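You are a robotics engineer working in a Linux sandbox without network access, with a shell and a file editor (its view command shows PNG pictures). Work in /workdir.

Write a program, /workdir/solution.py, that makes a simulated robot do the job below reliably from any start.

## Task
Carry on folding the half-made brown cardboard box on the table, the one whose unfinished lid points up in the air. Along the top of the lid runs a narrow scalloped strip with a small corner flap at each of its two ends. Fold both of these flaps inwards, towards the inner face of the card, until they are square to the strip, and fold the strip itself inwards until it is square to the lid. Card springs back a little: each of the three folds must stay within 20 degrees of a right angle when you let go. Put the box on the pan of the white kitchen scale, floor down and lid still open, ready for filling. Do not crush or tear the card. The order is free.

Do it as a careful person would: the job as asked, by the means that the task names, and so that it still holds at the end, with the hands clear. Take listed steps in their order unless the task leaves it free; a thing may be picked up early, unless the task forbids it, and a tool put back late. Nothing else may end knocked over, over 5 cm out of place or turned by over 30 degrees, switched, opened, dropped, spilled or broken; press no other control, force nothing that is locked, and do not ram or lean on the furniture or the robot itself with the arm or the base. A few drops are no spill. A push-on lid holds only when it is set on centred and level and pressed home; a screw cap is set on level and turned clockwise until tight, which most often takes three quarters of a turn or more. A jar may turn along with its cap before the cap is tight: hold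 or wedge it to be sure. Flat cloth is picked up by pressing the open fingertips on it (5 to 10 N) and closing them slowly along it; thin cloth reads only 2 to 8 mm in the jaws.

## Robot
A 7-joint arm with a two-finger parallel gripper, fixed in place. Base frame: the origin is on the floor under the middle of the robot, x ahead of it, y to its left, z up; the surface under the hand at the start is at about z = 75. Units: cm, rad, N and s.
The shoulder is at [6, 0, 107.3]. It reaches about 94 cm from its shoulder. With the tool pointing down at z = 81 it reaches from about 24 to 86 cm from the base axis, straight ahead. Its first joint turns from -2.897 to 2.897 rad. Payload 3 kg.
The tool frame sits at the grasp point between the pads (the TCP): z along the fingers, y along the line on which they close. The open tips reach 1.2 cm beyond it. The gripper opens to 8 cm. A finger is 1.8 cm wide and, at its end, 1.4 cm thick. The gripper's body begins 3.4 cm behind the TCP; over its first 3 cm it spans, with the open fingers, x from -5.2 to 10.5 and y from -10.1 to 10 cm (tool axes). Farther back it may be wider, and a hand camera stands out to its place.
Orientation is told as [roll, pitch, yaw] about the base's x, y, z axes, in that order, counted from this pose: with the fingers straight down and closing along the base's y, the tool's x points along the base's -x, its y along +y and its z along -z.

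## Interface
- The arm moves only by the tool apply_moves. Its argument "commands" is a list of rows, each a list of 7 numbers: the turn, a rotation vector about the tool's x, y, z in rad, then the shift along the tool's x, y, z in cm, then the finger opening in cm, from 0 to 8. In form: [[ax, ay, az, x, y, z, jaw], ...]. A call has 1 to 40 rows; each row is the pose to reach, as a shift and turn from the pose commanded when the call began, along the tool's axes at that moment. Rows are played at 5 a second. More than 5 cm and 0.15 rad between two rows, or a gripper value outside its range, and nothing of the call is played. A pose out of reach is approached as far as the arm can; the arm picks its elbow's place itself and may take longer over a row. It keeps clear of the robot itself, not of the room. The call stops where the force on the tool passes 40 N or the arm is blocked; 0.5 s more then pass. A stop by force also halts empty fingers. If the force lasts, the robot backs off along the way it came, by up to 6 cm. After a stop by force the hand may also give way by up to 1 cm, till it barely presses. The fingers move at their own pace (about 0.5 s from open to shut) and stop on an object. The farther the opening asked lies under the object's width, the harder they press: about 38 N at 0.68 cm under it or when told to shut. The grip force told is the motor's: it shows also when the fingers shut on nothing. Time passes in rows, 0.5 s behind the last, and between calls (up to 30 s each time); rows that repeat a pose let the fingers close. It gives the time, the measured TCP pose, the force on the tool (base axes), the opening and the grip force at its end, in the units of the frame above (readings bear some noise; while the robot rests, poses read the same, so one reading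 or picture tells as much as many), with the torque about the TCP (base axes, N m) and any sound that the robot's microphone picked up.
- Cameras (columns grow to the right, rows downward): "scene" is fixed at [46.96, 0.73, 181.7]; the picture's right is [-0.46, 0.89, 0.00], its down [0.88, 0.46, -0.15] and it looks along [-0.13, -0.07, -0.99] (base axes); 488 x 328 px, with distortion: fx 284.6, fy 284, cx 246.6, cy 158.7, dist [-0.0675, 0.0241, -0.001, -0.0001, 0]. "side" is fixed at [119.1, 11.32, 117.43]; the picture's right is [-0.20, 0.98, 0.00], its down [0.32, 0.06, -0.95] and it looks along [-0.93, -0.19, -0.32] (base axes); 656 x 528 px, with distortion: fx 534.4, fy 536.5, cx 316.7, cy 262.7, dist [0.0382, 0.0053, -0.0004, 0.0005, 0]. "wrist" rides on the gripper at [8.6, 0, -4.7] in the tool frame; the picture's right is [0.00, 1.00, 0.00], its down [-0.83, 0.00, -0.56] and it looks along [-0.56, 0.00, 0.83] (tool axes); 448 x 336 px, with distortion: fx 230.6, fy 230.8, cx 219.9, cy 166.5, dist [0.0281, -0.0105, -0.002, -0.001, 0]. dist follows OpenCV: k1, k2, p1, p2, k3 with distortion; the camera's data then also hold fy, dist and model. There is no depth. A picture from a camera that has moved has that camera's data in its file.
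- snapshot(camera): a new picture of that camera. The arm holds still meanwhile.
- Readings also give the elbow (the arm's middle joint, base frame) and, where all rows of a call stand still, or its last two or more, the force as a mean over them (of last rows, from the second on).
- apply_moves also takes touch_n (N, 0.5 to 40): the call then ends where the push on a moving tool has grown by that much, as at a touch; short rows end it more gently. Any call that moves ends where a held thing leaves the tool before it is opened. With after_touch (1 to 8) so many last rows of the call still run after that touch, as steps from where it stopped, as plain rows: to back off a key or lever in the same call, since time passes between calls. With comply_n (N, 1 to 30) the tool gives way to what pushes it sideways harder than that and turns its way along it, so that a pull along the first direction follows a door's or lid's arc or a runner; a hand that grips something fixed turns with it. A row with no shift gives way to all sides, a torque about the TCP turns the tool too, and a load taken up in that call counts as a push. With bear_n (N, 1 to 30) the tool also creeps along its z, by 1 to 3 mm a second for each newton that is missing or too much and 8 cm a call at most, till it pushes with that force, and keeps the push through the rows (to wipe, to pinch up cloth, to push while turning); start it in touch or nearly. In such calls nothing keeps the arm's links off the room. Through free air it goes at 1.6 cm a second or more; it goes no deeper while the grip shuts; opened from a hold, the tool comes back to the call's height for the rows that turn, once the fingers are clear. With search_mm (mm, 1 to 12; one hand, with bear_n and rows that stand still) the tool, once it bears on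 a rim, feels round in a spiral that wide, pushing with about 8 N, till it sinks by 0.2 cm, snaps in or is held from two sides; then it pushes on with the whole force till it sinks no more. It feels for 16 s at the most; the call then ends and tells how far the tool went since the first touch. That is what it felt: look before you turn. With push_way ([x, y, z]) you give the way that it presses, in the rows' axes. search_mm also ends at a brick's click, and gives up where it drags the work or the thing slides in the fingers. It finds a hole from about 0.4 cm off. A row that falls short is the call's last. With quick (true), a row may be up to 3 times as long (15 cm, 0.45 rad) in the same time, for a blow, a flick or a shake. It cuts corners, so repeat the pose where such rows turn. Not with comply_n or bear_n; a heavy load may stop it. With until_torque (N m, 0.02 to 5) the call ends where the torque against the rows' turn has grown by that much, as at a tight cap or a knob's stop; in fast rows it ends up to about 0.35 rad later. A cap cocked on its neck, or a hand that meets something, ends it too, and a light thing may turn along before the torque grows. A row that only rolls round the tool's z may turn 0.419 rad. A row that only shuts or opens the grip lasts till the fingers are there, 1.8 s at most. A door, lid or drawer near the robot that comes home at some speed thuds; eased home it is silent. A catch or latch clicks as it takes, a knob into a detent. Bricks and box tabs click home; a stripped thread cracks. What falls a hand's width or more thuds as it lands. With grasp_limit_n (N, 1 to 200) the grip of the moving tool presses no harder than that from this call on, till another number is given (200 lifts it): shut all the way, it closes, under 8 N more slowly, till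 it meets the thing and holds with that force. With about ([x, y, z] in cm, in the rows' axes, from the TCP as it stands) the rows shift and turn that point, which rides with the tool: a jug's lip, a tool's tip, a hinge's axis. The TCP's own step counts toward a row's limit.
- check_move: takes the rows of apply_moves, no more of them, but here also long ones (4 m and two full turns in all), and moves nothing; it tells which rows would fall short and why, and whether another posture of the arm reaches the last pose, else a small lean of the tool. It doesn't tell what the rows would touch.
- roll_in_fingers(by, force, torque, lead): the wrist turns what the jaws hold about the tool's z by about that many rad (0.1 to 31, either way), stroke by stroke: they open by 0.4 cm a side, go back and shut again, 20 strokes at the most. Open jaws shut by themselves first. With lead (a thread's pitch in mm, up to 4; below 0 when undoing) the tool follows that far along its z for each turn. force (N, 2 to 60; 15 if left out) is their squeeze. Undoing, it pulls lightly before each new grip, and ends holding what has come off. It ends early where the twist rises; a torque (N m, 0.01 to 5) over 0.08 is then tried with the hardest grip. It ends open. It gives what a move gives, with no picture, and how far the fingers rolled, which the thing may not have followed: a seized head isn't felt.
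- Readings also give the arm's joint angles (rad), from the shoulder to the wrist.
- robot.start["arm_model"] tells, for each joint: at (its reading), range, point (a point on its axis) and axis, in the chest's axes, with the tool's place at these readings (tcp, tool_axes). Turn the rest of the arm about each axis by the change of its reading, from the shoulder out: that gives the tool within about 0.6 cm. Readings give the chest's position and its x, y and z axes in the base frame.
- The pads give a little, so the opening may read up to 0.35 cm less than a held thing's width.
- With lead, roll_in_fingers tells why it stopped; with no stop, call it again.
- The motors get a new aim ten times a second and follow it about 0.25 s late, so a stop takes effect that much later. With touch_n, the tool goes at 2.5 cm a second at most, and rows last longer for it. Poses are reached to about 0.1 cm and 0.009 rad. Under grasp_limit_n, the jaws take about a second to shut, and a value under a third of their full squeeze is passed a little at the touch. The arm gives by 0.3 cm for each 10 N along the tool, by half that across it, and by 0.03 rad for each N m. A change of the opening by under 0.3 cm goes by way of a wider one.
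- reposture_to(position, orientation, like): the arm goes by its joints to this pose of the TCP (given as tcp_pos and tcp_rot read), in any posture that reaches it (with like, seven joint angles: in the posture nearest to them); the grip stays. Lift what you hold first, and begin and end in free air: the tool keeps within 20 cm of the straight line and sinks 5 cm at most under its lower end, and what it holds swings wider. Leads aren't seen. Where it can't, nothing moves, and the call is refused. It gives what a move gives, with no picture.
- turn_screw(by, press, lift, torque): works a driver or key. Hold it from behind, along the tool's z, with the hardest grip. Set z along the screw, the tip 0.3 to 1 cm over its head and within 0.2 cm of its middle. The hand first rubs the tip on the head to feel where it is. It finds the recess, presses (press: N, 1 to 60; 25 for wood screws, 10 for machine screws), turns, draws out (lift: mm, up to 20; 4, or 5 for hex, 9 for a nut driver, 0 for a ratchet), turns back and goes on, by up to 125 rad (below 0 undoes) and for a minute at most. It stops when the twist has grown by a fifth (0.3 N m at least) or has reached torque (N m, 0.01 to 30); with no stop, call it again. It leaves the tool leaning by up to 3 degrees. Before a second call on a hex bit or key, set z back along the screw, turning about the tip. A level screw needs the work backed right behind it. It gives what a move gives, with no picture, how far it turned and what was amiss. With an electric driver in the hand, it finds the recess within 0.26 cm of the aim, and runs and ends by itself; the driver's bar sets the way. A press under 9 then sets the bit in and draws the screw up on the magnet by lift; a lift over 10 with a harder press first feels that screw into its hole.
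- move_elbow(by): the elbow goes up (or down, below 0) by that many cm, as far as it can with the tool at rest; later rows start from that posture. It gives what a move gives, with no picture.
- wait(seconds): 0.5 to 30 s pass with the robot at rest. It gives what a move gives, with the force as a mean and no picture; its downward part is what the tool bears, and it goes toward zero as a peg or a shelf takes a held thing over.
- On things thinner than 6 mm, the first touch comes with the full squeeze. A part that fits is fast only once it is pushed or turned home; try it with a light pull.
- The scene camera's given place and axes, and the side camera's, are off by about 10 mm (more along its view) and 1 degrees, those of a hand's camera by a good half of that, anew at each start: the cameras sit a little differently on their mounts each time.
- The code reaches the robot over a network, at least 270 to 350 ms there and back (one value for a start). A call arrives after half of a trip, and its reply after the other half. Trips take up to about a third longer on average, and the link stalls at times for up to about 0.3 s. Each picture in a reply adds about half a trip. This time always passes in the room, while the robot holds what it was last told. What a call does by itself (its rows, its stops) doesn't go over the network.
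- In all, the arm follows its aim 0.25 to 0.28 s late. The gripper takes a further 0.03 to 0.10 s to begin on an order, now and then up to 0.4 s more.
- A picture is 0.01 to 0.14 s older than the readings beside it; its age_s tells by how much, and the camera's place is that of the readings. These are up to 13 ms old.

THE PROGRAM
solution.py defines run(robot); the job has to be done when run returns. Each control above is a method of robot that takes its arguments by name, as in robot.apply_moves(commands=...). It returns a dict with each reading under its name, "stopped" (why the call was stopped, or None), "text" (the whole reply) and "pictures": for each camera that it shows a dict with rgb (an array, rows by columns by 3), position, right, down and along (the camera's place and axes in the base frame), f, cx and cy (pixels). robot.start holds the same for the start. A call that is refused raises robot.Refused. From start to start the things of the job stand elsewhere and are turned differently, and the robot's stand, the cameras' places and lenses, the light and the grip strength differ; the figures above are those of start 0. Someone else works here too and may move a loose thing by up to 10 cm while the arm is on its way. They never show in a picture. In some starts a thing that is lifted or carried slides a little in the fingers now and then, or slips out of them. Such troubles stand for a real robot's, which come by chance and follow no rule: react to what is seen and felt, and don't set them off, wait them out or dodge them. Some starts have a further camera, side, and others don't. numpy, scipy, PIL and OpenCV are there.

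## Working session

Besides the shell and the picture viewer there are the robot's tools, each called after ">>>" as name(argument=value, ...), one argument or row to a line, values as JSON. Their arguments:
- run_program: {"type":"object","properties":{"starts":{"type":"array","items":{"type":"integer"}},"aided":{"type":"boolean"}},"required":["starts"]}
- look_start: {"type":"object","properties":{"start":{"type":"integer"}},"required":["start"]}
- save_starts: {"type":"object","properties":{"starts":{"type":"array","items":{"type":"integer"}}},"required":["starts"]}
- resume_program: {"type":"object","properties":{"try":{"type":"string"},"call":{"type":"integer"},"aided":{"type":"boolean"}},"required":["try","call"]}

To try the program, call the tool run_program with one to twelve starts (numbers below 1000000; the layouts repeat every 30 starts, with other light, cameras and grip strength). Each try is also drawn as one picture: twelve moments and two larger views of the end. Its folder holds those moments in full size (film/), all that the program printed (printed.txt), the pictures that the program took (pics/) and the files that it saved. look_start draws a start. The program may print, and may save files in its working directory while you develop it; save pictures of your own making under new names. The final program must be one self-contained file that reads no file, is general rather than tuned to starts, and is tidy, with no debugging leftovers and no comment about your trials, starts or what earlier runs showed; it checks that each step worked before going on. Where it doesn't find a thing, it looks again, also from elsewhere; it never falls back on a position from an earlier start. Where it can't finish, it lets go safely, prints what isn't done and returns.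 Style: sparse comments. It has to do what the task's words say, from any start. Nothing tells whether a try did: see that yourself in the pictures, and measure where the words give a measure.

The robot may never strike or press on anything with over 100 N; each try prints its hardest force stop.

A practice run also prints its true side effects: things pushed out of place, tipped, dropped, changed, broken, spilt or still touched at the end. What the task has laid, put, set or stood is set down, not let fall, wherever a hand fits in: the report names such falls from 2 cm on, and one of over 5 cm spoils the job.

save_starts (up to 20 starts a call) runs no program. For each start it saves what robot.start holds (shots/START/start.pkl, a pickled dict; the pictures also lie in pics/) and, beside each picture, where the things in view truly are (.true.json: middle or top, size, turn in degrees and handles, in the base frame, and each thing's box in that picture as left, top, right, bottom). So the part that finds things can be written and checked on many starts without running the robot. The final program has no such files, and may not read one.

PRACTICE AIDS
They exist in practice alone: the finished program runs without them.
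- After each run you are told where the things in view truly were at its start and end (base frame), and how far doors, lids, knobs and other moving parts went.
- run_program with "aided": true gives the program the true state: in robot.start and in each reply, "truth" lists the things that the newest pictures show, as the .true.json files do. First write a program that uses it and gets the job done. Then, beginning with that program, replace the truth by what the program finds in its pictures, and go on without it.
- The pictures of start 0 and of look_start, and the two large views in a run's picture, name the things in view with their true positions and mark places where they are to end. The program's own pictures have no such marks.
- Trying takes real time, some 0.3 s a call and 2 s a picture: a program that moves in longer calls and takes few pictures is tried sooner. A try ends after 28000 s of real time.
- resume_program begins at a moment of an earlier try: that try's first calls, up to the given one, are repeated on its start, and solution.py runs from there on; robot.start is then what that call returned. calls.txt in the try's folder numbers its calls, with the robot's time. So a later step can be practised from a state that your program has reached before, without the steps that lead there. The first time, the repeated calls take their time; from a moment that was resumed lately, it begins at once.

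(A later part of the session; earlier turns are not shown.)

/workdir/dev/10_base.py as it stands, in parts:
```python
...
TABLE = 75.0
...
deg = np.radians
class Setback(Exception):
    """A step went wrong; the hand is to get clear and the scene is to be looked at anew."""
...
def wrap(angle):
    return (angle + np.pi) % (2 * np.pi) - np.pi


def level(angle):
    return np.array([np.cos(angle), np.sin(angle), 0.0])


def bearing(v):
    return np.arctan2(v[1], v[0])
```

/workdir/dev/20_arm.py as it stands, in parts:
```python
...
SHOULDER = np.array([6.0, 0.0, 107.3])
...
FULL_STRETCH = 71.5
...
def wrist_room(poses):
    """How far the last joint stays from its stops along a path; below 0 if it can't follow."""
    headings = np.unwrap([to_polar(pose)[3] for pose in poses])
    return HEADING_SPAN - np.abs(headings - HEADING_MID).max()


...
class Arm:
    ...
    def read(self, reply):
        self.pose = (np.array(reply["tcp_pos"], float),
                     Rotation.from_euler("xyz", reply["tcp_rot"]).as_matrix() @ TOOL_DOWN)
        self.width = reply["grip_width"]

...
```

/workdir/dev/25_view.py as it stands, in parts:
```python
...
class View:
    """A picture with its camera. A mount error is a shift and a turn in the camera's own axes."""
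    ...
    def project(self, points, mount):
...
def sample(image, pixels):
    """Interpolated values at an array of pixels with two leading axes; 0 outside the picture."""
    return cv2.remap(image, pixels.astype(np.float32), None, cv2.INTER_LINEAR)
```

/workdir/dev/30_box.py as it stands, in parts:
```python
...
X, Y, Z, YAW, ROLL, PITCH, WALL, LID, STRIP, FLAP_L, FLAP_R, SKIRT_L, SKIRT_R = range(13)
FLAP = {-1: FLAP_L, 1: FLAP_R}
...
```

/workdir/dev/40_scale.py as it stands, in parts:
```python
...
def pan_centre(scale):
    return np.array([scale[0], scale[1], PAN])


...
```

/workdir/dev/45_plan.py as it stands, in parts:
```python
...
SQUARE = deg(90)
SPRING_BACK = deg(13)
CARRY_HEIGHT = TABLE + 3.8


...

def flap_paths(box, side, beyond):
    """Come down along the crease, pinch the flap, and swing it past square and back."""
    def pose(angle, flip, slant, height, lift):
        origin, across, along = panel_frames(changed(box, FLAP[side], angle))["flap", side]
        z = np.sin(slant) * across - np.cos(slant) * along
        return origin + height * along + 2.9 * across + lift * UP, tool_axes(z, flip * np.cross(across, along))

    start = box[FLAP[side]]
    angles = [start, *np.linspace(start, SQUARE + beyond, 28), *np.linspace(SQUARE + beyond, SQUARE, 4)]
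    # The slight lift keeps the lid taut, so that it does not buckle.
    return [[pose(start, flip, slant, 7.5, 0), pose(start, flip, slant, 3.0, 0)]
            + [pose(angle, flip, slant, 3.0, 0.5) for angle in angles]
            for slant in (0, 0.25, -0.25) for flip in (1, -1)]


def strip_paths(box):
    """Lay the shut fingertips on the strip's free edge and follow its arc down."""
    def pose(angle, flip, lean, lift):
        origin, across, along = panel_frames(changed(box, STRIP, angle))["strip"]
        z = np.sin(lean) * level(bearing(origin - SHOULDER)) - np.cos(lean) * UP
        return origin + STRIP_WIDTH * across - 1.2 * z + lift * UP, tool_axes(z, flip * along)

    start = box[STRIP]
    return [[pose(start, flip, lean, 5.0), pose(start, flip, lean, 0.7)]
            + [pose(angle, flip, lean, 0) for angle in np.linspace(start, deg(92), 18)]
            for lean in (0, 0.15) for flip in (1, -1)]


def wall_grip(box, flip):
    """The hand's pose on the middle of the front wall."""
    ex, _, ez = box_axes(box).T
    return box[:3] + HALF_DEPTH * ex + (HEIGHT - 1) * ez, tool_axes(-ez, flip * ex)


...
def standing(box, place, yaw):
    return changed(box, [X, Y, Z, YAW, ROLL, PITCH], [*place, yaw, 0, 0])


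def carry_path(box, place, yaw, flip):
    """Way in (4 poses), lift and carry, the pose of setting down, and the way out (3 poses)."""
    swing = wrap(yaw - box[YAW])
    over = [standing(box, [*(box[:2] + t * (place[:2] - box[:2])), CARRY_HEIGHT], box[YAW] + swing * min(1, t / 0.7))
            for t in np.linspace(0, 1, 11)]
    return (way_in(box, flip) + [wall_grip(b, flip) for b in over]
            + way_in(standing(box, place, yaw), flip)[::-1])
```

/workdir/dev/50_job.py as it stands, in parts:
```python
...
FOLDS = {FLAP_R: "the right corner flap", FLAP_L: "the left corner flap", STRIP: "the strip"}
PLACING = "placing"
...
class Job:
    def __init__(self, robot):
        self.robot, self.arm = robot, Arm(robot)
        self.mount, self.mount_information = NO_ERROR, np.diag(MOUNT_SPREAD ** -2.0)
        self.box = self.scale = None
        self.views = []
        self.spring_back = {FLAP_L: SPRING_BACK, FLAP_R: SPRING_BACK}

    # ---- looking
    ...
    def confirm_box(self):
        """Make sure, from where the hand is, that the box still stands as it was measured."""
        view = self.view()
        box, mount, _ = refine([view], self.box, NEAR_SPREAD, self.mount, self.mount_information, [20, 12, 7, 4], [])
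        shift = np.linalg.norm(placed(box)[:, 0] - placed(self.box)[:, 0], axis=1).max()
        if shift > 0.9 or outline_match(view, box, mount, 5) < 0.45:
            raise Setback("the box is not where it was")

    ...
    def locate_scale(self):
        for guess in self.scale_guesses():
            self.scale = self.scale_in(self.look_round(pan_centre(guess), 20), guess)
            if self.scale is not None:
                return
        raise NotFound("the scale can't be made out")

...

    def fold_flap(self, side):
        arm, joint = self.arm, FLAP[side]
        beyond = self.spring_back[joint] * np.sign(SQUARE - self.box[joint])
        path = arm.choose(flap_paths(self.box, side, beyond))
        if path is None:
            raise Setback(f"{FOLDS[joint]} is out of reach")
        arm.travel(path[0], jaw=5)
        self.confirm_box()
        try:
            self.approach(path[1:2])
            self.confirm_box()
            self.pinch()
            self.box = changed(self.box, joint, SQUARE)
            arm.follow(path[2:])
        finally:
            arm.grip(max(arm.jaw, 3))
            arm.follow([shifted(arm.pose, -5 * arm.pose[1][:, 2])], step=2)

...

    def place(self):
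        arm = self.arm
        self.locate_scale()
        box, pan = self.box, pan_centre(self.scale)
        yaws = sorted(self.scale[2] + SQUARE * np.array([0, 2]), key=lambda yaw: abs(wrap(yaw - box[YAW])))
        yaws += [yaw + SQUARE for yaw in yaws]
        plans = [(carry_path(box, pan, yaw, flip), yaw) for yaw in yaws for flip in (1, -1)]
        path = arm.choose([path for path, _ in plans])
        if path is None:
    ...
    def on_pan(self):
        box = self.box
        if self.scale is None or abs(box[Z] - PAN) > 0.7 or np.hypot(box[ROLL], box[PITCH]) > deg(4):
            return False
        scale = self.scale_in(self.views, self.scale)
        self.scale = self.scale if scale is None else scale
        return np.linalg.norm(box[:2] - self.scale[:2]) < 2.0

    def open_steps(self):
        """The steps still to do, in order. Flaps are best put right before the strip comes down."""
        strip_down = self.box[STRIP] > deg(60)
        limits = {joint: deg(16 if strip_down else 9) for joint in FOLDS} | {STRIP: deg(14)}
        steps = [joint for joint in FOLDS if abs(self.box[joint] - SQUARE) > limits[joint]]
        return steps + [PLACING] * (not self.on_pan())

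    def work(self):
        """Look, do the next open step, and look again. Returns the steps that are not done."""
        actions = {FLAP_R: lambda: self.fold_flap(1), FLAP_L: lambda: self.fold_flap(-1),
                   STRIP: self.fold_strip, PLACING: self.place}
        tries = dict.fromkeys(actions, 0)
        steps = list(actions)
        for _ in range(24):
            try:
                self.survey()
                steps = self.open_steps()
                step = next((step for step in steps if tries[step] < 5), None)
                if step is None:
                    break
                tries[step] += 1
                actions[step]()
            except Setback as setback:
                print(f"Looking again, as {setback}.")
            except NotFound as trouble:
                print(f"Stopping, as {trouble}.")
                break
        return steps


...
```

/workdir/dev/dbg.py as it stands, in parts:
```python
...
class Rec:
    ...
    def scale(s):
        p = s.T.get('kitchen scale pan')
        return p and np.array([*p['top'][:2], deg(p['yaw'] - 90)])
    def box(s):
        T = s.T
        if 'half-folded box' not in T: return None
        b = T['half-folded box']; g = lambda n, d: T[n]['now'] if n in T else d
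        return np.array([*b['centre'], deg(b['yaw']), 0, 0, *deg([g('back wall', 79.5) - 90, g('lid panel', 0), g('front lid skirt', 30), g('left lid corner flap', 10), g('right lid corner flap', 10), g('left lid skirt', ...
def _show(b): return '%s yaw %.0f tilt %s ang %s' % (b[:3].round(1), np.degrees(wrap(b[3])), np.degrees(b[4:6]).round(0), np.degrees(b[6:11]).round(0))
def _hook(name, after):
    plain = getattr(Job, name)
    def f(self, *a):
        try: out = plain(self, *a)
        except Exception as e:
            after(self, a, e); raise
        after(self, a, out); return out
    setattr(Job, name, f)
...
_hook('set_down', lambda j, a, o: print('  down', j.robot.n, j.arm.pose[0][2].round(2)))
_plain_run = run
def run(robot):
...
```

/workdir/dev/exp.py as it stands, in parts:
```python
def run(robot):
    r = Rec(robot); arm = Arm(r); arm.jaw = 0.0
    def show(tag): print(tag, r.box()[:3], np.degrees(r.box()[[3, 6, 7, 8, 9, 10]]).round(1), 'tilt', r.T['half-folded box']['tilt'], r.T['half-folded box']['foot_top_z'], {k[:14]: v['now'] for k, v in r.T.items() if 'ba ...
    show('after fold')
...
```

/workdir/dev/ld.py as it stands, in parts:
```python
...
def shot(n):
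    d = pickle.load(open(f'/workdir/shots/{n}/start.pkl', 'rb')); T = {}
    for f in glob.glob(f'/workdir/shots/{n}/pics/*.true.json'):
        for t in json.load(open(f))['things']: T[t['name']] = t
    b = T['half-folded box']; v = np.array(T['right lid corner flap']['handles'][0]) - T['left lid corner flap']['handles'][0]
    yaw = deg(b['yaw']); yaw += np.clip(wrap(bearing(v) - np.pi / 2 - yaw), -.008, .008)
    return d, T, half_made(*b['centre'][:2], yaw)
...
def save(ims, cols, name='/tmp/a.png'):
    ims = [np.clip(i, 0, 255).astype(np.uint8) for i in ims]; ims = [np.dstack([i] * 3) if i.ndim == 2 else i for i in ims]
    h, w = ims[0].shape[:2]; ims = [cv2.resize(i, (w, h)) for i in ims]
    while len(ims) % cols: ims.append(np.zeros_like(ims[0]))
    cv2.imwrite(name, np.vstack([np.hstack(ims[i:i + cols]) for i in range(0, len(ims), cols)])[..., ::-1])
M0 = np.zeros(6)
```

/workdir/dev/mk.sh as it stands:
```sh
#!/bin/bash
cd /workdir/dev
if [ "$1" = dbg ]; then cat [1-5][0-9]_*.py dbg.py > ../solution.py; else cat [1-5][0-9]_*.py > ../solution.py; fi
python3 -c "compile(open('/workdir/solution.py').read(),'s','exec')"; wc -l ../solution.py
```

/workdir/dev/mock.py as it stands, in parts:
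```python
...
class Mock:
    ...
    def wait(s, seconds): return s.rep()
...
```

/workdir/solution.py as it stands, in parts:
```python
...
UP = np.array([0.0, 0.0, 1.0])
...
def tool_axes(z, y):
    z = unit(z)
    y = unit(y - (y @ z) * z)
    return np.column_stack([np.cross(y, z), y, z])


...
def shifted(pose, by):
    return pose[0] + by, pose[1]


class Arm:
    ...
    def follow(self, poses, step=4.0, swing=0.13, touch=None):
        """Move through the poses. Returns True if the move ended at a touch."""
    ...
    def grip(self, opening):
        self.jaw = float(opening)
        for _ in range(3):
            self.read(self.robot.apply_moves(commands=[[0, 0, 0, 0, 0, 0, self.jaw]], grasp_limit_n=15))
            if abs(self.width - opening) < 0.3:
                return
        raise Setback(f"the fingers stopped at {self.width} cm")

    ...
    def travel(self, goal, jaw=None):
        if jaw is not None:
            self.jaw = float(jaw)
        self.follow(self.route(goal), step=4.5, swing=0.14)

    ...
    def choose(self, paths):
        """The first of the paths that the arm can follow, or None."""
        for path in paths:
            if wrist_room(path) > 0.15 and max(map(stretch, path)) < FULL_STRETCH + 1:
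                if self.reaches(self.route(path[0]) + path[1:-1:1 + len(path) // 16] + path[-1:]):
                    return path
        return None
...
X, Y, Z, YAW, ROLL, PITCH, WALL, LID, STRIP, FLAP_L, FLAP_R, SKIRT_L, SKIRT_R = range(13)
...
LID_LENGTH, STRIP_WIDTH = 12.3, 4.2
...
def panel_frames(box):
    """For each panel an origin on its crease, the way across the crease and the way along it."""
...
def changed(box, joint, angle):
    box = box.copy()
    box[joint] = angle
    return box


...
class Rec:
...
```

View /workdir/runs/017_start7/pics/000_scene.png

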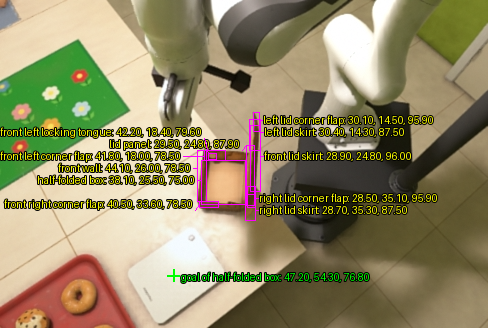

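View /workdir/runs/017_start7/pics/000_side.png

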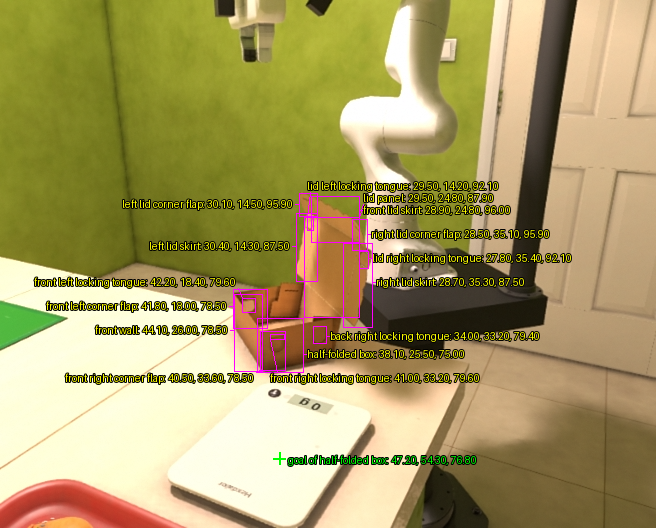

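```bash
cd /workdir; ls runs/013_start7 runs/013_start7/film; python3 - <<'E'
import json,glob,pickle,numpy as np
for s in range(30):
    T={}
    for f in glob.glob(f'shots/{s}/pics/*.true.json'):
        for t in json.load(open(f))['things']: T[t['name']]=t
    b=T['half-folded box'];p=T['kitchen scale pan']
    c=np.array(b['centre'][:2]);q=np.array(p['top'][:2])
    print(s,c,'r%.0f'%np.hypot(c[0]-6,c[1]),b['yaw'],'rel %.0f'%((b['yaw']-np.degrees(np.arctan2(c[1],c[0]-6))+180)%360-180),'|',q,'r%.0f'%np.hypot(q[0]-6,q[1]),p['yaw'],'d %.0f'%np.linalg.norm(c-q),T.get('back wall',{}).get('now'),T.get('lid panel',{}).get('now'))
E
```

```text
runs/013_start7:
calls.txt
film
film.png
pics
printed.txt
rec.pkl
solution.py

runs/013_start7/film:
00_0s.png
01_24s.png
02_49s.png
03_73s.png
04_100s.png
05_132s.png
06_162s.png
07_202s.png
08_242s.png
09_255s.png
10_309s.png
11_351s.png
0 [ 39.2 -15.6] r37 -50.0 rel -25 | [65.5 10. ] r60 -90.0 d 37 None -0.0
1 [50.6  8.6] r45 -91.0 rel -102 | [47.7 54.8] r69 -45.0 d 46 None -0.0
2 [ 58.1 -25.8] r58 76.0 rel 102 | [74.5 15. ] r70 -90.0 d 44 None -0.0
3 [48.8 21.6] r48 -153.0 rel -180 | [42.8 49.9] r62 -45.0 d 29 None -0.0
4 [56.5 18.9] r54 96.0 rel 75 | [38.5 59.8] r68 -45.0 d 45 79.5 -0.0
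5 [35.7 27.5] r40 139.0 rel 96 | [41.9 56. ] r67 -45.0 d 29 79.5 -0.0
6 [53.8 53.5] r72 19.0 rel -29 | [25.  74.7] r77 0.0 d 36 None None
7 [38.1 25.5] r41 5.0 rel -33 | [47.2 54.3] r68 -45.0 d 30 None -0.0
8 [57.8 37.9] r64 90.0 rel 54 | [15.  66.8] r67 0.0 d 52 None None
9 [43.3 14.2] r40 -116.0 rel -137 | [41.5 55.7] r66 -45.0 d 42 79.5 -0.0
10 [33.9 25.5] r38 61.0 rel 19 | [29.9 51.1] r56 -45.0 d 26 79.5 -0.0
11 [54.8 22.8] r54 127.0 rel 102 | [43.3 50.4] r63 -45.0 d 30 79.5 -0.0
12 [54.6 29.1] r57 110.0 rel 79 | [29.4 50.6] r56 -45.0 d 33 None None
13 [47.  21.1] r46 17.0 rel -10 | [29.3 50.5] r56 -45.0 d 34 None -0.0
14 [28.2 31. ] r38 128.0 rel 74 | [40.3 54.4] r64 -45.0 d 26 None None
15 [47.4 37.5] r56 52.0 rel 10 | [40.1 61.3] r70 -45.0 d 25 79.5 -0.0
16 [30.8 28.6] r38 -77.0 rel -126 | [43.7 63.5] r74 -45.0 d 37 79.5 -0.0
17 [58.8 15.7] r55 24.0 rel 7 | [38.7 45.8] r56 -45.0 d 36 79.5 -0.0
18 [58.7 21.4] r57 37.0 rel 15 | [41.6 55.8] r66 -45.0 d 38 None -0.0
19 [ 36.2 -38.8] r49 10.0 rel 62 | [67.4 10. ] r62 -90.0 d 58 None -0.0
20 [57.7 26.6] r58 30.0 rel 3 | [41.8 65.4] r75 -45.0 d 42 79.5 -0.0
21 [40.6 26.9] r44 -76.0 rel -114 | [37.5 51.7] r61 -45.0 d 25 79.5 -0.0
22 [46.  25.4] r47 107.0 rel 75 | [34.5 48.6] r56 -45.0 d 26 79.5 -0.0
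23 [63.1 11.5] r58 -64.0 rel -75 | [44.5 51.5] r64 -45.0 d 44 79.5 -0.0
24 [47.3 11.4] r43 -24.0 rel -39 | [37.7 62.5] r70 -45.0 d 52 None None
25 [33.6 37.3] r46 -100.0 rel -154 | [39.9 67.3] r75 -45.0 d 31 None -0.0
26 [64.6 21.9] r63 127.0 rel 107 | [43.6 57.7] r69 -45.0 d 42 None None
27 [46.1 15.3] r43 156.0 rel 135 | [32.1 46.2] r53 -45.0 d 34 79.5 -0.0
28 [56.9 12.9] r53 38.0 rel 24 | [36.9 51.1] r60 -45.0 d 43 None None
29 [34.9 38.1] r48 26.0 rel -27 | [46.9 60.3] r73 -45.0 d 25 None -0.0
```

```bash
cd /workdir/dev; cat > t12.py <<'E'
exec(open('ld.py').read())
def best(paths):
    ok=[max(map(stretch,p)) for p in paths if wrist_room(p)>0.15]
    return min(ok) if ok else 99
def first(paths):
    ok=[max(map(stretch,p)) for p in paths[:2] if wrist_room(p)>0.15]
    return min(ok) if ok else 99
for s in range(30):
    d,T,box=shot(s); p=T['kitchen scale pan']; scale=np.array([*p['top'][:2],deg(p['yaw']-90)]); pan=pan_centre(scale)
    out=[]
    for k in (0,2,1,3):
        yaw=scale[2]+k*SQUARE; g=standing(box,pan,yaw)
        out.append('%4.0f c%2.0f f%2.0f/%2.0f s%2.0f'%(np.degrees(wrap(yaw-box[YAW])),best([carry_path(box,pan,yaw,f) for f in (1,-1)]),first(flap_paths(g,1,deg(13))),first(flap_paths(g,-1,deg(13))),first(strip_paths(g))))
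    print('%2d'%s,' | '.join(out))
E
python3 t12.py; grep -h -i "tilt" ../runs/013_start5/printed.txt | head
```

```text
 0 -130 c46 f53/56 s63 |   50 c62 f58/55 s48 |  -40 c52 f64/45 s57 |  140 c55 f46/64 s54
 1  -44 c54 f62/64 s71 |  136 c70 f66/63 s56 |   46 c61 f72/53 s65 | -134 c63 f54/73 s63
 2  104 c56 f62/67 s72 |  -76 c71 f68/63 s57 | -166 c61 f74/55 s66 |   14 c65 f55/74 s63
 3   18 c47 f55/58 s64 | -162 c63 f59/56 s49 |  108 c54 f66/47 s58 |  -72 c57 f47/66 s56
 4  129 c54 f59/65 s70 |  -51 c69 f66/61 s55 | -141 c59 f71/53 s65 |   39 c64 f54/72 s61
 5   86 c52 f58/63 s68 |  -94 c68 f64/60 s54 |  176 c58 f70/51 s63 |   -4 c62 f52/70 s60
 6 -109 c72 f74/68 s79 |   71 c78 f70/75 s64 |  -19 c72 f81/62 s69 |  161 c72 f61/80 s73
 7 -140 c54 f61/64 s70 |   40 c69 f65/62 s55 |  -50 c60 f72/53 s64 |  130 c62 f53/72 s62
 8 -180 c62 f63/60 s69 |    0 c69 f62/64 s54 |  -90 c62 f71/52 s61 |   90 c62 f52/71 s63
 9  -19 c52 f58/63 s68 |  161 c67 f64/59 s53 |   71 c57 f70/51 s63 | -109 c61 f51/70 s59
10  164 c42 f47/54 s59 |  -16 c58 f56/49 s44 | -106 c47 f60/41 s54 |   74 c53 f43/60 s49
11   98 c48 f55/59 s65 |  -82 c64 f60/57 s50 | -172 c55 f66/47 s59 |    8 c57 f48/67 s57
12  115 c51 f47/54 s58 |  -65 c57 f55/48 s44 | -155 c52 f59/41 s54 |   25 c52 f42/60 s49
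13 -152 c99 f46/54 s58 |   28 c57 f55/48 s44 |  -62 c47 f59/41 s54 |  118 c52 f42/60 s49
14   97 c50 f56/61 s66 |  -83 c66 f62/58 s51 | -173 c56 f68/49 s61 |    7 c59 f50/68 s58
15  173 c57 f61/67 s72 |   -7 c71 f68/63 s57 |  -97 c61 f73/55 s67 |   83 c66 f56/74 s63
16  -58 c59 f65/71 s75 |  122 c75 f71/66 s61 |   32 c65 f77/58 s70 | -148 c69 f59/77 s66
17 -159 c56 f49/52 s59 |   21 c58 f54/51 s44 |  -69 c56 f60/41 s53 |  111 c56 f42/60 s51
18 -172 c58 f58/63 s68 |    8 c67 f64/60 s53 |  -82 c58 f70/51 s63 |   98 c61 f52/70 s59
19  170 c48 f55/58 s64 |  -10 c64 f60/56 s49 | -100 c54 f66/47 s59 |   80 c57 f47/66 s56
20 -165 c60 f66/72 s76 |   15 c76 f72/67 s62 |  -75 c65 f78/59 s71 |  105 c70 f60/78 s67
21  -59 c46 f52/57 s63 |  121 c62 f59/54 s48 |   31 c52 f64/45 s57 | -149 c56 f46/64 s54
22  118 c43 f48/53 s59 |  -62 c58 f55/50 s44 | -152 c48 f60/41 s54 |   28 c52 f42/60 s50
23  -71 c53 f57/60 s66 |  109 c66 f61/59 s51 |   19 c56 f68/49 s60 | -161 c99 f49/68 s58
24 -111 c99 f61/67 s72 |   69 c71 f68/62 s57 |  -21 c60 f73/55 s67 |  159 c66 f56/74 s62
25  -35 c61 f66/73 s77 |  145 c76 f74/67 s62 |   55 c65 f78/60 s72 | -125 c71 f61/79 s67
26   98 c54 f61/65 s71 |  -82 c70 f66/62 s56 | -172 c60 f72/53 s65 |    8 c64 f54/73 s62
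27   69 c39 f45/50 s56 | -111 c54 f52/47 s41 |  159 c44 f57/38 s51 |  -21 c49 f39/57 s47
28 -173 c53 f52/57 s62 |    7 c61 f58/53 s47 |  -83 c53 f63/44 s57 |   97 c55 f45/64 s53
29 -161 c58 f65/69 s75 |   19 c74 f70/66 s60 |  -71 c64 f76/57 s69 |  109 c67 f58/77 s66
```

```bash
cd /workdir/dev; cat > t13.py <<'E'
exec(open('ld.py').read())
ims=[]
for s in range(30):
    d,T,box=shot(s)
    c=np.array(T['front lid skirt']['pivot'])-box[:3]; x=c@level(box[YAW])
    print(s,'%.1f'%np.degrees(np.arcsin((x+6)/19.3)),T['half-folded box']['foot_top_z'],end=' | ')
    v=View(d['pictures']['scene'])
    g=np.linspace(-25,25,170); P=np.stack([*np.meshgrid(box[0]+g,box[1]-g),np.full((170,170),TABLE)],-1)
    im=sample(v.rgb,v.project(P,M0)).copy(); cv2.putText(im,str(s),(3,15),0,.5,(0,0,255),2); ims.append(im)
save(ims,6)
E
python3 t13.py
```

```text
0 -10.5 [75.0, 75.1] | 1 -10.5 [75.0, 75.1] | 2 -10.4 [75.0, 75.1] | 3 -10.5 [75.0, 75.1] | 4 -10.6 [75.0, 75.1] | 5 -10.5 [75.0, 75.1] | 6 -10.5 [75.0, 75.1] | 7 -11.8 [75.0, 75.1] | 8 -10.4 [75.0, 75.1] | 9 -10.7 [75.0, 75.1] | 10 -10.4 [75.0, 75.1] | 11 -10.4 [75.0, 75.1] | 12 -10.3 [75.0, 75.1] | 13 -10.4 [75.0, 75.1] | 14 -10.3 [75.0, 75.1] | 15 -10.6 [75.0, 75.1] | 16 -10.6 [75.0, 75.1] | 17 -10.4 [75.0, 75.1] | 18 -10.4 [75.0, 75.1] | 19 -10.6 [75.0, 75.1] | 20 -10.5 [75.0, 75.1] | 21 -10.5 [75.0, 75.1] | 22 -10.5 [75.0, 75.1] | 23 -10.3 [75.0, 75.1] | 24 -10.6 [75.0, 75.1] | 25 -10.6 [75.0, 75.1] | 26 -10.4 [75.0, 75.1] | 27 -10.7 [75.0, 75.1] | 28 -10.4 [75.0, 75.1] | 29 -10.5 [75.0, 75.1] | 
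```

View /tmp/a.png

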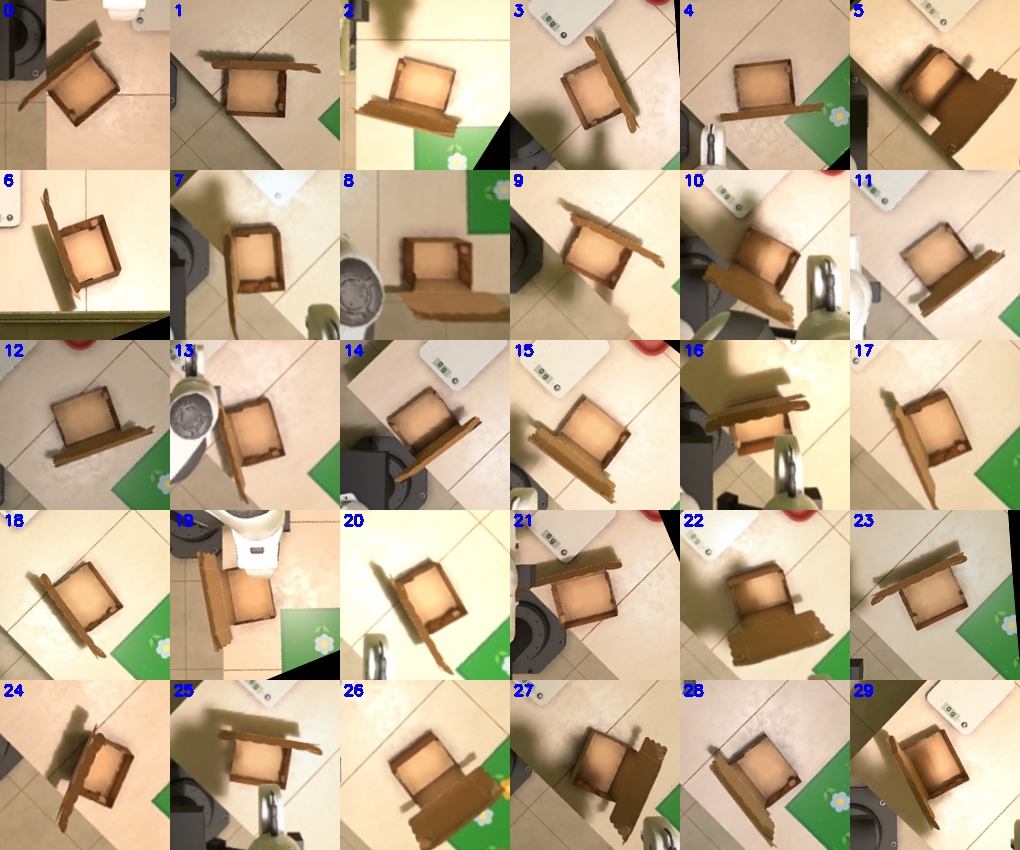

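```bash
cd /workdir; cat runs/013_start3/printed.txt; cat runs/013_start3/calls.txt | cut -c1-110 | sed -n 40,75p
```

```text
S 6 -10 0 29 9 8 err 0.2 2 m 0.88
S 21 -9 0 28 10 90 err 0.2 1 m 0.88
S 37 -11 0 27 91 90 err 0.1 1 m 0.87
S 51 -13 4 82 90 90 err 0.2 2 m 0.90
  scale 57 0.2
  down 69 82.82
S 77 -15 0 81 90 89 err 0.1 2 m 0.90
Done: the three folds are square and the box stands on the scale.
40 97.7 s apply_moves
41 98.8 s apply_moves
42 99.9 s apply_moves
43 100.2 s snapshot
44 105.5 s apply_moves
45 107.6 s apply_moves
46 109.2 s apply_moves
47 109.5 s snapshot
48 113.8 s apply_moves
49 114.1 s snapshot
50 118.1 s apply_moves
51 118.5 s snapshot
52 124.9 s apply_moves
53 125.2 s snapshot
54 129.5 s apply_moves
55 129.8 s snapshot
56 134.2 s apply_moves
57 134.5 s snapshot
58 135.6 s check_move
59 139.8 s apply_moves
60 140.2 s snapshot
61 142.2 s apply_moves
62 142.6 s snapshot
63 146.6 s apply_moves
64 149.9 s apply_moves
65 151.9 s apply_moves
66 156.8 s apply_moves
67 157.1 s snapshot
68 158.7 s apply_moves
69 161.6 s apply_moves
70 162.8 s apply_moves
71 165.7 s apply_moves
72 169.5 s apply_moves
73 169.9 s snapshot
74 174.1 s apply_moves
75 174.5 s snapshot
```

```bash
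cd /workdir/dev; cat > exp.py <<'E'

def sp(box, back, shift, end=92):
    def pose(angle, flip, lift):
        origin, across, along = panel_frames(changed(box, STRIP, angle))["strip"]
        ahead = level(box[YAW])
        z = np.sin(back) * ahead - np.cos(back) * UP
        t = np.clip((angle - box[STRIP]) / (deg(92) - box[STRIP]), 0, 1)
        return origin + STRIP_WIDTH * across - 1.2 * z + lift * UP + shift * t * ahead, tool_axes(z, flip * along)
    start = box[STRIP]
    return [[pose(start, flip, 5.0), pose(start, flip, 0.7)] + [pose(angle, flip, 0) for angle in np.linspace(start, deg(end), 18)] for flip in (1, -1)]
def run(robot):
    r = Rec(robot); arm = Arm(r)
    r.wait(seconds=.5)
    def show(tag): print(tag, r.box()[:2], np.degrees(r.box()[[6, 7, 8]]).round(1), r.o['wrist_force'])
    box = r.box(); show('start')
    path = arm.choose(sp(box, BACK, SHIFT))
    arm.travel(path[0], jaw=0); arm.grip(0)
    for i in range(1, 20, 3): arm.follow(path[i:i + 3], step=1.5); show(i)
    arm.follow([shifted(arm.pose, 6 * UP)], step=1); show('end')
BACK, SHIFT = 0.0, 0.0
E
./mk.sh dbg; cat exp.py >> ../solution.py
```

```text
1025 ../solution.py
```

>>> resume_program(
  try="013_start3",
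  call=37,
  aided=true,
)

```text
start 3: the program ran to its end; ended at 109 s after 14 calls; force stops 0; side effects: none; picture: runs/018_start3/film.png
truly, at the start (base frame, cm): right lid corner flap middle [61.0, 16.2, 95.9], turned to 10.0 degrees (shut 90.0, open 0.0); left lid corner flap middle [51.7, 34.7, 95.9], turned to 10.0 degrees (shut 90.0, open 0.0); front lid skirt middle [56.7, 25.6, 96.0], turned to 30.0 degrees (shut 90.0, open 0.0); half-folded box middle [48.8, 21.6, 75.0], turned -153.0 degrees; kitchen scale pan top [42.8, 49.9, 76.8], turned -45.0 degrees; lid right locking tongue middle [61.8, 16.2, 92.2], turned to -0.0 degrees (shut 11.0, open 0.0); right lid skirt middle [60.9, 15.9, 87.5], turned to -0.0 degrees (shut 90.0, open 0.0); lid panel middle [56.3, 25.4, 88.0], turned to -0.0 degrees (shut 90.0, open 0.0); front right locking tongue middle [49.0, 13.4, 79.6], turned to 25.0 degrees (shut 25.0, open 0.0)
truly, at the end (base frame, cm): right lid corner flap middle [60.3, 18.3, 92.5], turned to 90.9 degrees (shut 90.0, open 0.0); left lid corner flap middle [53.4, 33.1, 92.5], turned to 91.3 degrees (shut 90.0, open 0.0); front lid skirt middle [57.5, 26.0, 94.5], turned to 83.7 degrees (shut 90.0, open 0.0); half-folded box middle [49.9, 22.5, 75.0], turned -155.0 degrees; kitchen scale pan top [42.8, 49.9, 76.8], turned -45.0 degrees; lid panel middle [58.1, 26.3, 87.8], turned to 1.7 degrees (shut 90.0, open 0.0); lid left locking tongue middle [54.4, 36.4, 92.0], turned to -0.0 degrees (shut 11.0, open 0.0); lid right locking tongue middle [63.5, 17.1, 92.0], turned to -0.0 degrees (shut 11.0, open 0.0); left lid skirt middle [53.5, 35.8, 87.4], turned to -0.1 degrees (shut 90.0, open 0.0); right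 lid skirt middle [62.5, 16.8, 87.4], turned to -0.1 degrees (shut 90.0, open 0.0); back wall middle [56.1, 25.4, 78.4], turned to 75.8 degrees (shut 90.0, open 0.0); back left locking tongue middle [49.7, 31.2, 79.4], turned to 0.0 degrees (shut 25.0, open 0.0); back left corner flap middle [50.5, 31.3, 78.9], turned to 93.0 degrees (shut 90.0, open 0.0); back right corner flap middle [57.0, 17.3, 78.9], turned to 93.0 degrees (shut 90.0, open 0.0); front left locking tongue middle [43.6, 27.8, 79.6], turned to 25.0 degrees (shut 25.0, open 0.0); front right locking tongue middle [49.9, 14.3, 79.6], turned to 25.0 degrees (shut 25.0, open 0.0)
truly, parts that move: right lid corner flap turns from 90 (shut) to 0 (open) degrees: 10 at the start, 8.4 to 91.5 on the way, 90.9 at the end; left lid corner flap turns from 90 (shut) to 0 (open) degrees: 10 at the start, 9.3 to 91.7 on the way, 91.3 at the end; front lid skirt turns from 90 (shut) to 0 (open) degrees: 30 at the start, 26.2 to 91.3 on the way, 83.7 at the end; lid right locking tongue turns from 11 (shut) to 0 (open) degrees: -0 at the start, -0 to -0 on the way, -0 at the end; right lid skirt turns from 90 (shut) to 0 (open) degrees: -0 at the start, -0.1 to -0 on the way, -0.1 at the end; lid panel turns from 90 (shut) to 0 (open) degrees: -0 at the start, -0 to 8.4 on the way, 1.7 at the end; front right locking tongue turns from 25 (shut) to 0 (open) degrees: 25 at the start, 25 to 25 on the way, 25 at the end; lid left locking tongue turns from 11 (shut) to 0 (open) degrees: -0 at the start, -0 to -0 on the way, -0 at the end
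start [49.7 22.4] [-8.7  0.4 26.3] [-0.1, -0.7, -0.2]
1 [49.7 22.4] [-9.9  0.5 34.3] [0.5, -1.4, 0.8]
4 [49.8 22.4] [-10.5   1.8  46.6] [-0.2, -0.7, -0.2]
7 [49.8 22.5] [-11.    2.7  55.4] [-0.6, 0.7, -0.8]
10 [49.8 22.5] [-11.5   3.6  64.9] [-0.4, 0.4, 1.1]
13 [49.9 22.5] [-12.    4.   77.7] [0.0, 0.4, 0.6]
16 [49.9 22.5] [-12.2   4.9  88.4] [0.3, 0.1, -0.1]
19 [49.9 22.5] [-14.4   8.4  91.3] [-0.3, 0.0, 0.4]
end [49.9 22.5] [-14.2   1.7  83.7] [0.2, 0.7, -0.9]
```

```bash
cd /workdir/dev; python3 - <<'E'
s=open('exp.py').read()
s=s.replace('''panel_frames(changed(box, STRIP, angle))["strip"]
''','''panel_frames(changed(box, [LID, STRIP], [box[LID] + deg(shift) * (angle - box[STRIP]) / (deg(end) - box[STRIP]), angle]))["strip"]
''').replace(" + shift * t * ahead","").replace("BACK, SHIFT = 0.0, 0.0","BACK, SHIFT = 0.0, 8.0").replace("deg(92) - box[STRIP]), 0, 1)","deg(92) - box[STRIP]), 0, 1)")
open('exp.py','w').write(s)
E
./mk.sh dbg; cat exp.py >> ../solution.py
```

```text
1025 ../solution.py
```

>>> resume_program(
  try="013_start3",
  call=37,
  aided=true,
)

```text
start 3: the program ran to its end; ended at 109 s after 14 calls; force stops 0; side effects: none; picture: runs/019_start3/film.png
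truly, at the start (base frame, cm): right lid corner flap middle [61.0, 16.2, 95.9], turned to 10.0 degrees (shut 90.0, open 0.0); left lid corner flap middle [51.7, 34.7, 95.9], turned to 10.0 degrees (shut 90.0, open 0.0); front lid skirt middle [56.7, 25.6, 96.0], turned to 30.0 degrees (shut 90.0, open 0.0); half-folded box middle [48.8, 21.6, 75.0], turned -153.0 degrees; kitchen scale pan top [42.8, 49.9, 76.8], turned -45.0 degrees; lid right locking tongue middle [61.8, 16.2, 92.2], turned to -0.0 degrees (shut 11.0, open 0.0); right lid skirt middle [60.9, 15.9, 87.5], turned to -0.0 degrees (shut 90.0, open 0.0); lid panel middle [56.3, 25.4, 88.0], turned to -0.0 degrees (shut 90.0, open 0.0); front right locking tongue middle [49.0, 13.4, 79.6], turned to 25.0 degrees (shut 25.0, open 0.0)
truly, at the end (base frame, cm): right lid corner flap middle [59.4, 18.1, 92.5], turned to 90.8 degrees (shut 90.0, open 0.0); left lid corner flap middle [52.3, 32.8, 92.5], turned to 91.3 degrees (shut 90.0, open 0.0); front lid skirt middle [56.4, 25.8, 94.6], turned to 84.0 degrees (shut 90.0, open 0.0); half-folded box middle [49.9, 22.6, 75.0], turned -154.0 degrees; kitchen scale pan top [42.8, 49.9, 76.8], turned -45.0 degrees; lid panel middle [57.4, 26.2, 88.0], turned to 2.6 degrees (shut 90.0, open 0.0); lid right locking tongue middle [62.6, 17.0, 92.2], turned to -0.0 degrees (shut 11.0, open 0.0); lid left locking tongue middle [53.4, 36.1, 92.2], turned to -0.0 degrees (shut 11.0, open 0.0); right lid skirt middle [61.9, 16.7, 87.5], turned to -0.0 degrees (shut 90.0, open 0.0); left lid skirt middle [52.8, 35.7, 87.5], turned to -0.0 degrees (shut 90.0, open 0.0); back wall middle [55.9, 25.5, 78.5], turned to 78.5 degrees (shut 90.0, open 0.0); back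 left locking tongue middle [49.6, 31.4, 79.4], turned to 0.0 degrees (shut 25.0, open 0.0); back right corner flap middle [56.9, 17.5, 78.8], turned to 93.0 degrees (shut 90.0, open 0.0); front right locking tongue middle [50.0, 14.4, 79.6], turned to 25.0 degrees (shut 25.0, open 0.0); back left corner flap middle [50.2, 31.3, 78.8], turned to 93.0 degrees (shut 90.0, open 0.0); front left locking tongue middle [43.5, 27.8, 79.6], turned to 25.0 degrees (shut 25.0, open 0.0)
truly, parts that move: right lid corner flap turns from 90 (shut) to 0 (open) degrees: 10 at the start, 10 to 91.1 on the way, 90.8 at the end; left lid corner flap turns from 90 (shut) to 0 (open) degrees: 10 at the start, 10 to 91.7 on the way, 91.3 at the end; front lid skirt turns from 90 (shut) to 0 (open) degrees: 30 at the start, 26.3 to 90.7 on the way, 84 at the end; lid right locking tongue turns from 11 (shut) to 0 (open) degrees: -0 at the start, -0 to -0 on the way, -0 at the end; right lid skirt turns from 90 (shut) to 0 (open) degrees: -0 at the start, -0 to -0 on the way, -0 at the end; lid panel turns from 90 (shut) to 0 (open) degrees: -0 at the start, -0 to 13.9 on the way, 2.6 at the end; front right locking tongue turns from 25 (shut) to 0 (open) degrees: 25 at the start, 25 to 25 on the way, 25 at the end; lid left locking tongue turns from 11 (shut) to 0 (open) degrees: -0 at the start, -0 to -0 on the way, -0 at the end
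start [49.7 22.4] [-8.7  0.4 26.3] [0.2, 0.7, -1.0]
1 [49.7 22.4] [-9.7  0.9 36.5] [0.6, -1.5, 0.8]
4 [49.8 22.4] [-9.8  3.6 43.4] [-0.5, 0.0, 0.8]
7 [49.8 22.6] [-10.2   4.7  57.3] [-0.7, 0.8, -1.0]
10 [49.9 22.5] [-10.    7.   64.9] [0.5, 0.1, 0.2]
13 [49.9 22.6] [-10.4   7.9  78.4] [0.1, 1.1, 0.4]
16 [49.9 22.6] [-10.4  10.4  88.8] [-0.5, 0.0, 1.2]
19 [49.9 22.6] [-12.4  13.9  90.7] [0.6, 0.5, 0.6]
end [49.9 22.6] [-11.5   2.6  84. ] [-0.4, 0.5, 0.2]
```

```bash
cd /workdir/dev; python3 - <<'E'
s=open('45_plan.py').read()
a=s.index('def strip_paths'); b=s.index('def wall_grip')
s=s[:a]+'''def strip_paths(box):
    """Lay the shut fingertips on the strip's free edge and follow its arc down, as the lid bows forward."""
    def pose(share, flip, lean, lift):
        angles = box[LID] + share * LID_GIVE, box[STRIP] + share * (SQUARE + deg(1) - box[STRIP])
        origin, across, along = panel_frames(changed(box, [LID, STRIP], angles))["strip"]
        z = np.sin(lean) * level(bearing(origin - SHOULDER)) - np.cos(lean) * UP
        return origin + STRIP_WIDTH * across - 1.2 * z + lift * UP, tool_axes(z, flip * along)

    return [[pose(0, flip, lean, 5.0), pose(0, flip, lean, 0.7)]
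            + [pose(share, flip, lean, 0) for share in np.linspace(0, 1, 18)]
            for lean in (0, 0.15) for flip in (1, -1)]


def fold_paths(box, joint):
    return strip_paths(box) if joint == STRIP else flap_paths(box, 1 if joint == FLAP_R else -1)


'''+s[b:]
s=s.replace("SPRING_BACK = deg(13)\n","SPRING_BACK = deg(13)\nLID_GIVE = deg(8)\n")
s=s.replace("def flap_paths(box, side, beyond):","def flap_paths(box, side):")
s=s.replace("""    start = box[FLAP[side]]
    angles""","""    start = box[FLAP[side]]
    beyond = SPRING_BACK * np.sign(SQUARE - start)
    angles""")
open('45_plan.py','w').write(s)

s=open('50_job.py').read()
s=s.replace("""        self.spring_back = {FLAP_L: SPRING_BACK, FLAP_R: SPRING_BACK}
""","""        self.fold_first = False
""")
s=s.replace("""    def fold_flap(self, side):
        arm, joint = self.arm, FLAP[side]
        beyond = self.spring_back[joint] * np.sign(SQUARE - self.box[joint])
        path = arm.choose(flap_paths(self.box, side, beyond))
""","""    def fold_flap(self, joint):
        arm = self.arm
        path = arm.choose(fold_paths(self.box, joint))
""")
a=s.index("    def place(self):"); b=s.index("        arm.travel(path[0], jaw=5)\n        self.confirm_box()\n        height")
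s=s[:a]+'''    def plan_carry(self, folds):
        """A path to the pan and the box as it then stands: square to the scale, with the folds in reach."""
        box, pan = self.box, pan_centre(self.scale)
        yaws = sorted(self.scale[2] + SQUARE * np.array([0, 2]), key=lambda yaw: abs(wrap(yaw - box[YAW])))
        for yaw in yaws + [yaw + SQUARE for yaw in yaws]:
            goal = standing(box, pan, yaw)
            if all(self.arm.choose(fold_paths(goal, joint), margin=1.5) for joint in folds):
                path = self.arm.choose([carry_path(box, pan, yaw, flip) for flip in (1, -1)])
                if path:
                    return path, goal
        return None, None

    def place(self):
        arm, box = self.arm, self.box
        self.locate_scale()
        path, goal = self.plan_carry([] if self.fold_first else self.open_folds())
        if path is None:
            self.fold_first = True
            raise Setback("the work on the scale is out of reach")
'''+s[b:]
a=s.index("    def open_steps"); b=s.index("        tries = dict")
s=s[:a]+'''    def open_folds(self):
        """Flaps are best put right before the strip comes down."""
        strip_down = self.box[STRIP] > deg(60)
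        limits = {joint: deg(16 if strip_down else 9) for joint in FOLDS} | {STRIP: deg(14)}
        return [joint for joint in FOLDS if abs(self.box[joint] - SQUARE) > limits[joint]]

    def open_steps(self):
        """The steps still to do, in order. The scale gives a firm footing, so the box goes there first."""
        placing = [] if self.on_pan() else [PLACING]
        return self.open_folds() + placing if self.fold_first else placing + self.open_folds()

    def work(self):
        """Look, do the next open step, and look again. Returns the steps that are not done."""
        actions = {FLAP_R: lambda: self.fold_flap(FLAP_R), FLAP_L: lambda: self.fold_flap(FLAP_L),
                   STRIP: self.fold_strip, PLACING: self.place}
'''+s[b:]
open('50_job.py','w').write(s)

s=open('20_arm.py').read()
s=s.replace("""            return False



    def choose(self, paths):
        \"\"\"The first of the paths that the arm can follow, or None.\"\"\"
        for path in paths:
            if wrist_room(path) > 0.15 and max(map(stretch, path)) < FULL_STRETCH + 1:
""","""            return False

    def choose(self, paths, margin=0.0):
        \"\"\"The first of the paths that the arm can follow with some reach to spare, or None.\"\"\"
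        for path in paths:
            if wrist_room(path) > 0.15 + 0.05 * margin and max(map(stretch, path)) < FULL_STRETCH + 1 - margin:
""")
open('20_arm.py','w').write(s)

s=open('dbg.py').read()
s=s.replace("_plain_run = run","_hook('scale_is_under', lambda j, a, o: print('  hover', j.robot.n, o, j.robot.T and (j.robot.T['half-folded box']['tilt'], j.robot.T['half-folded box']['foot_top_z'])))\n_plain_run = run")
open('dbg.py','w').write(s)
E
sed -i 's/flap_paths(g,1,deg(13))/flap_paths(g,1)/; s/flap_paths(g,-1,deg(13))/flap_paths(g,-1)/' t12.py; ./mk.sh dbg
```

```text
1041 ../solution.py
```

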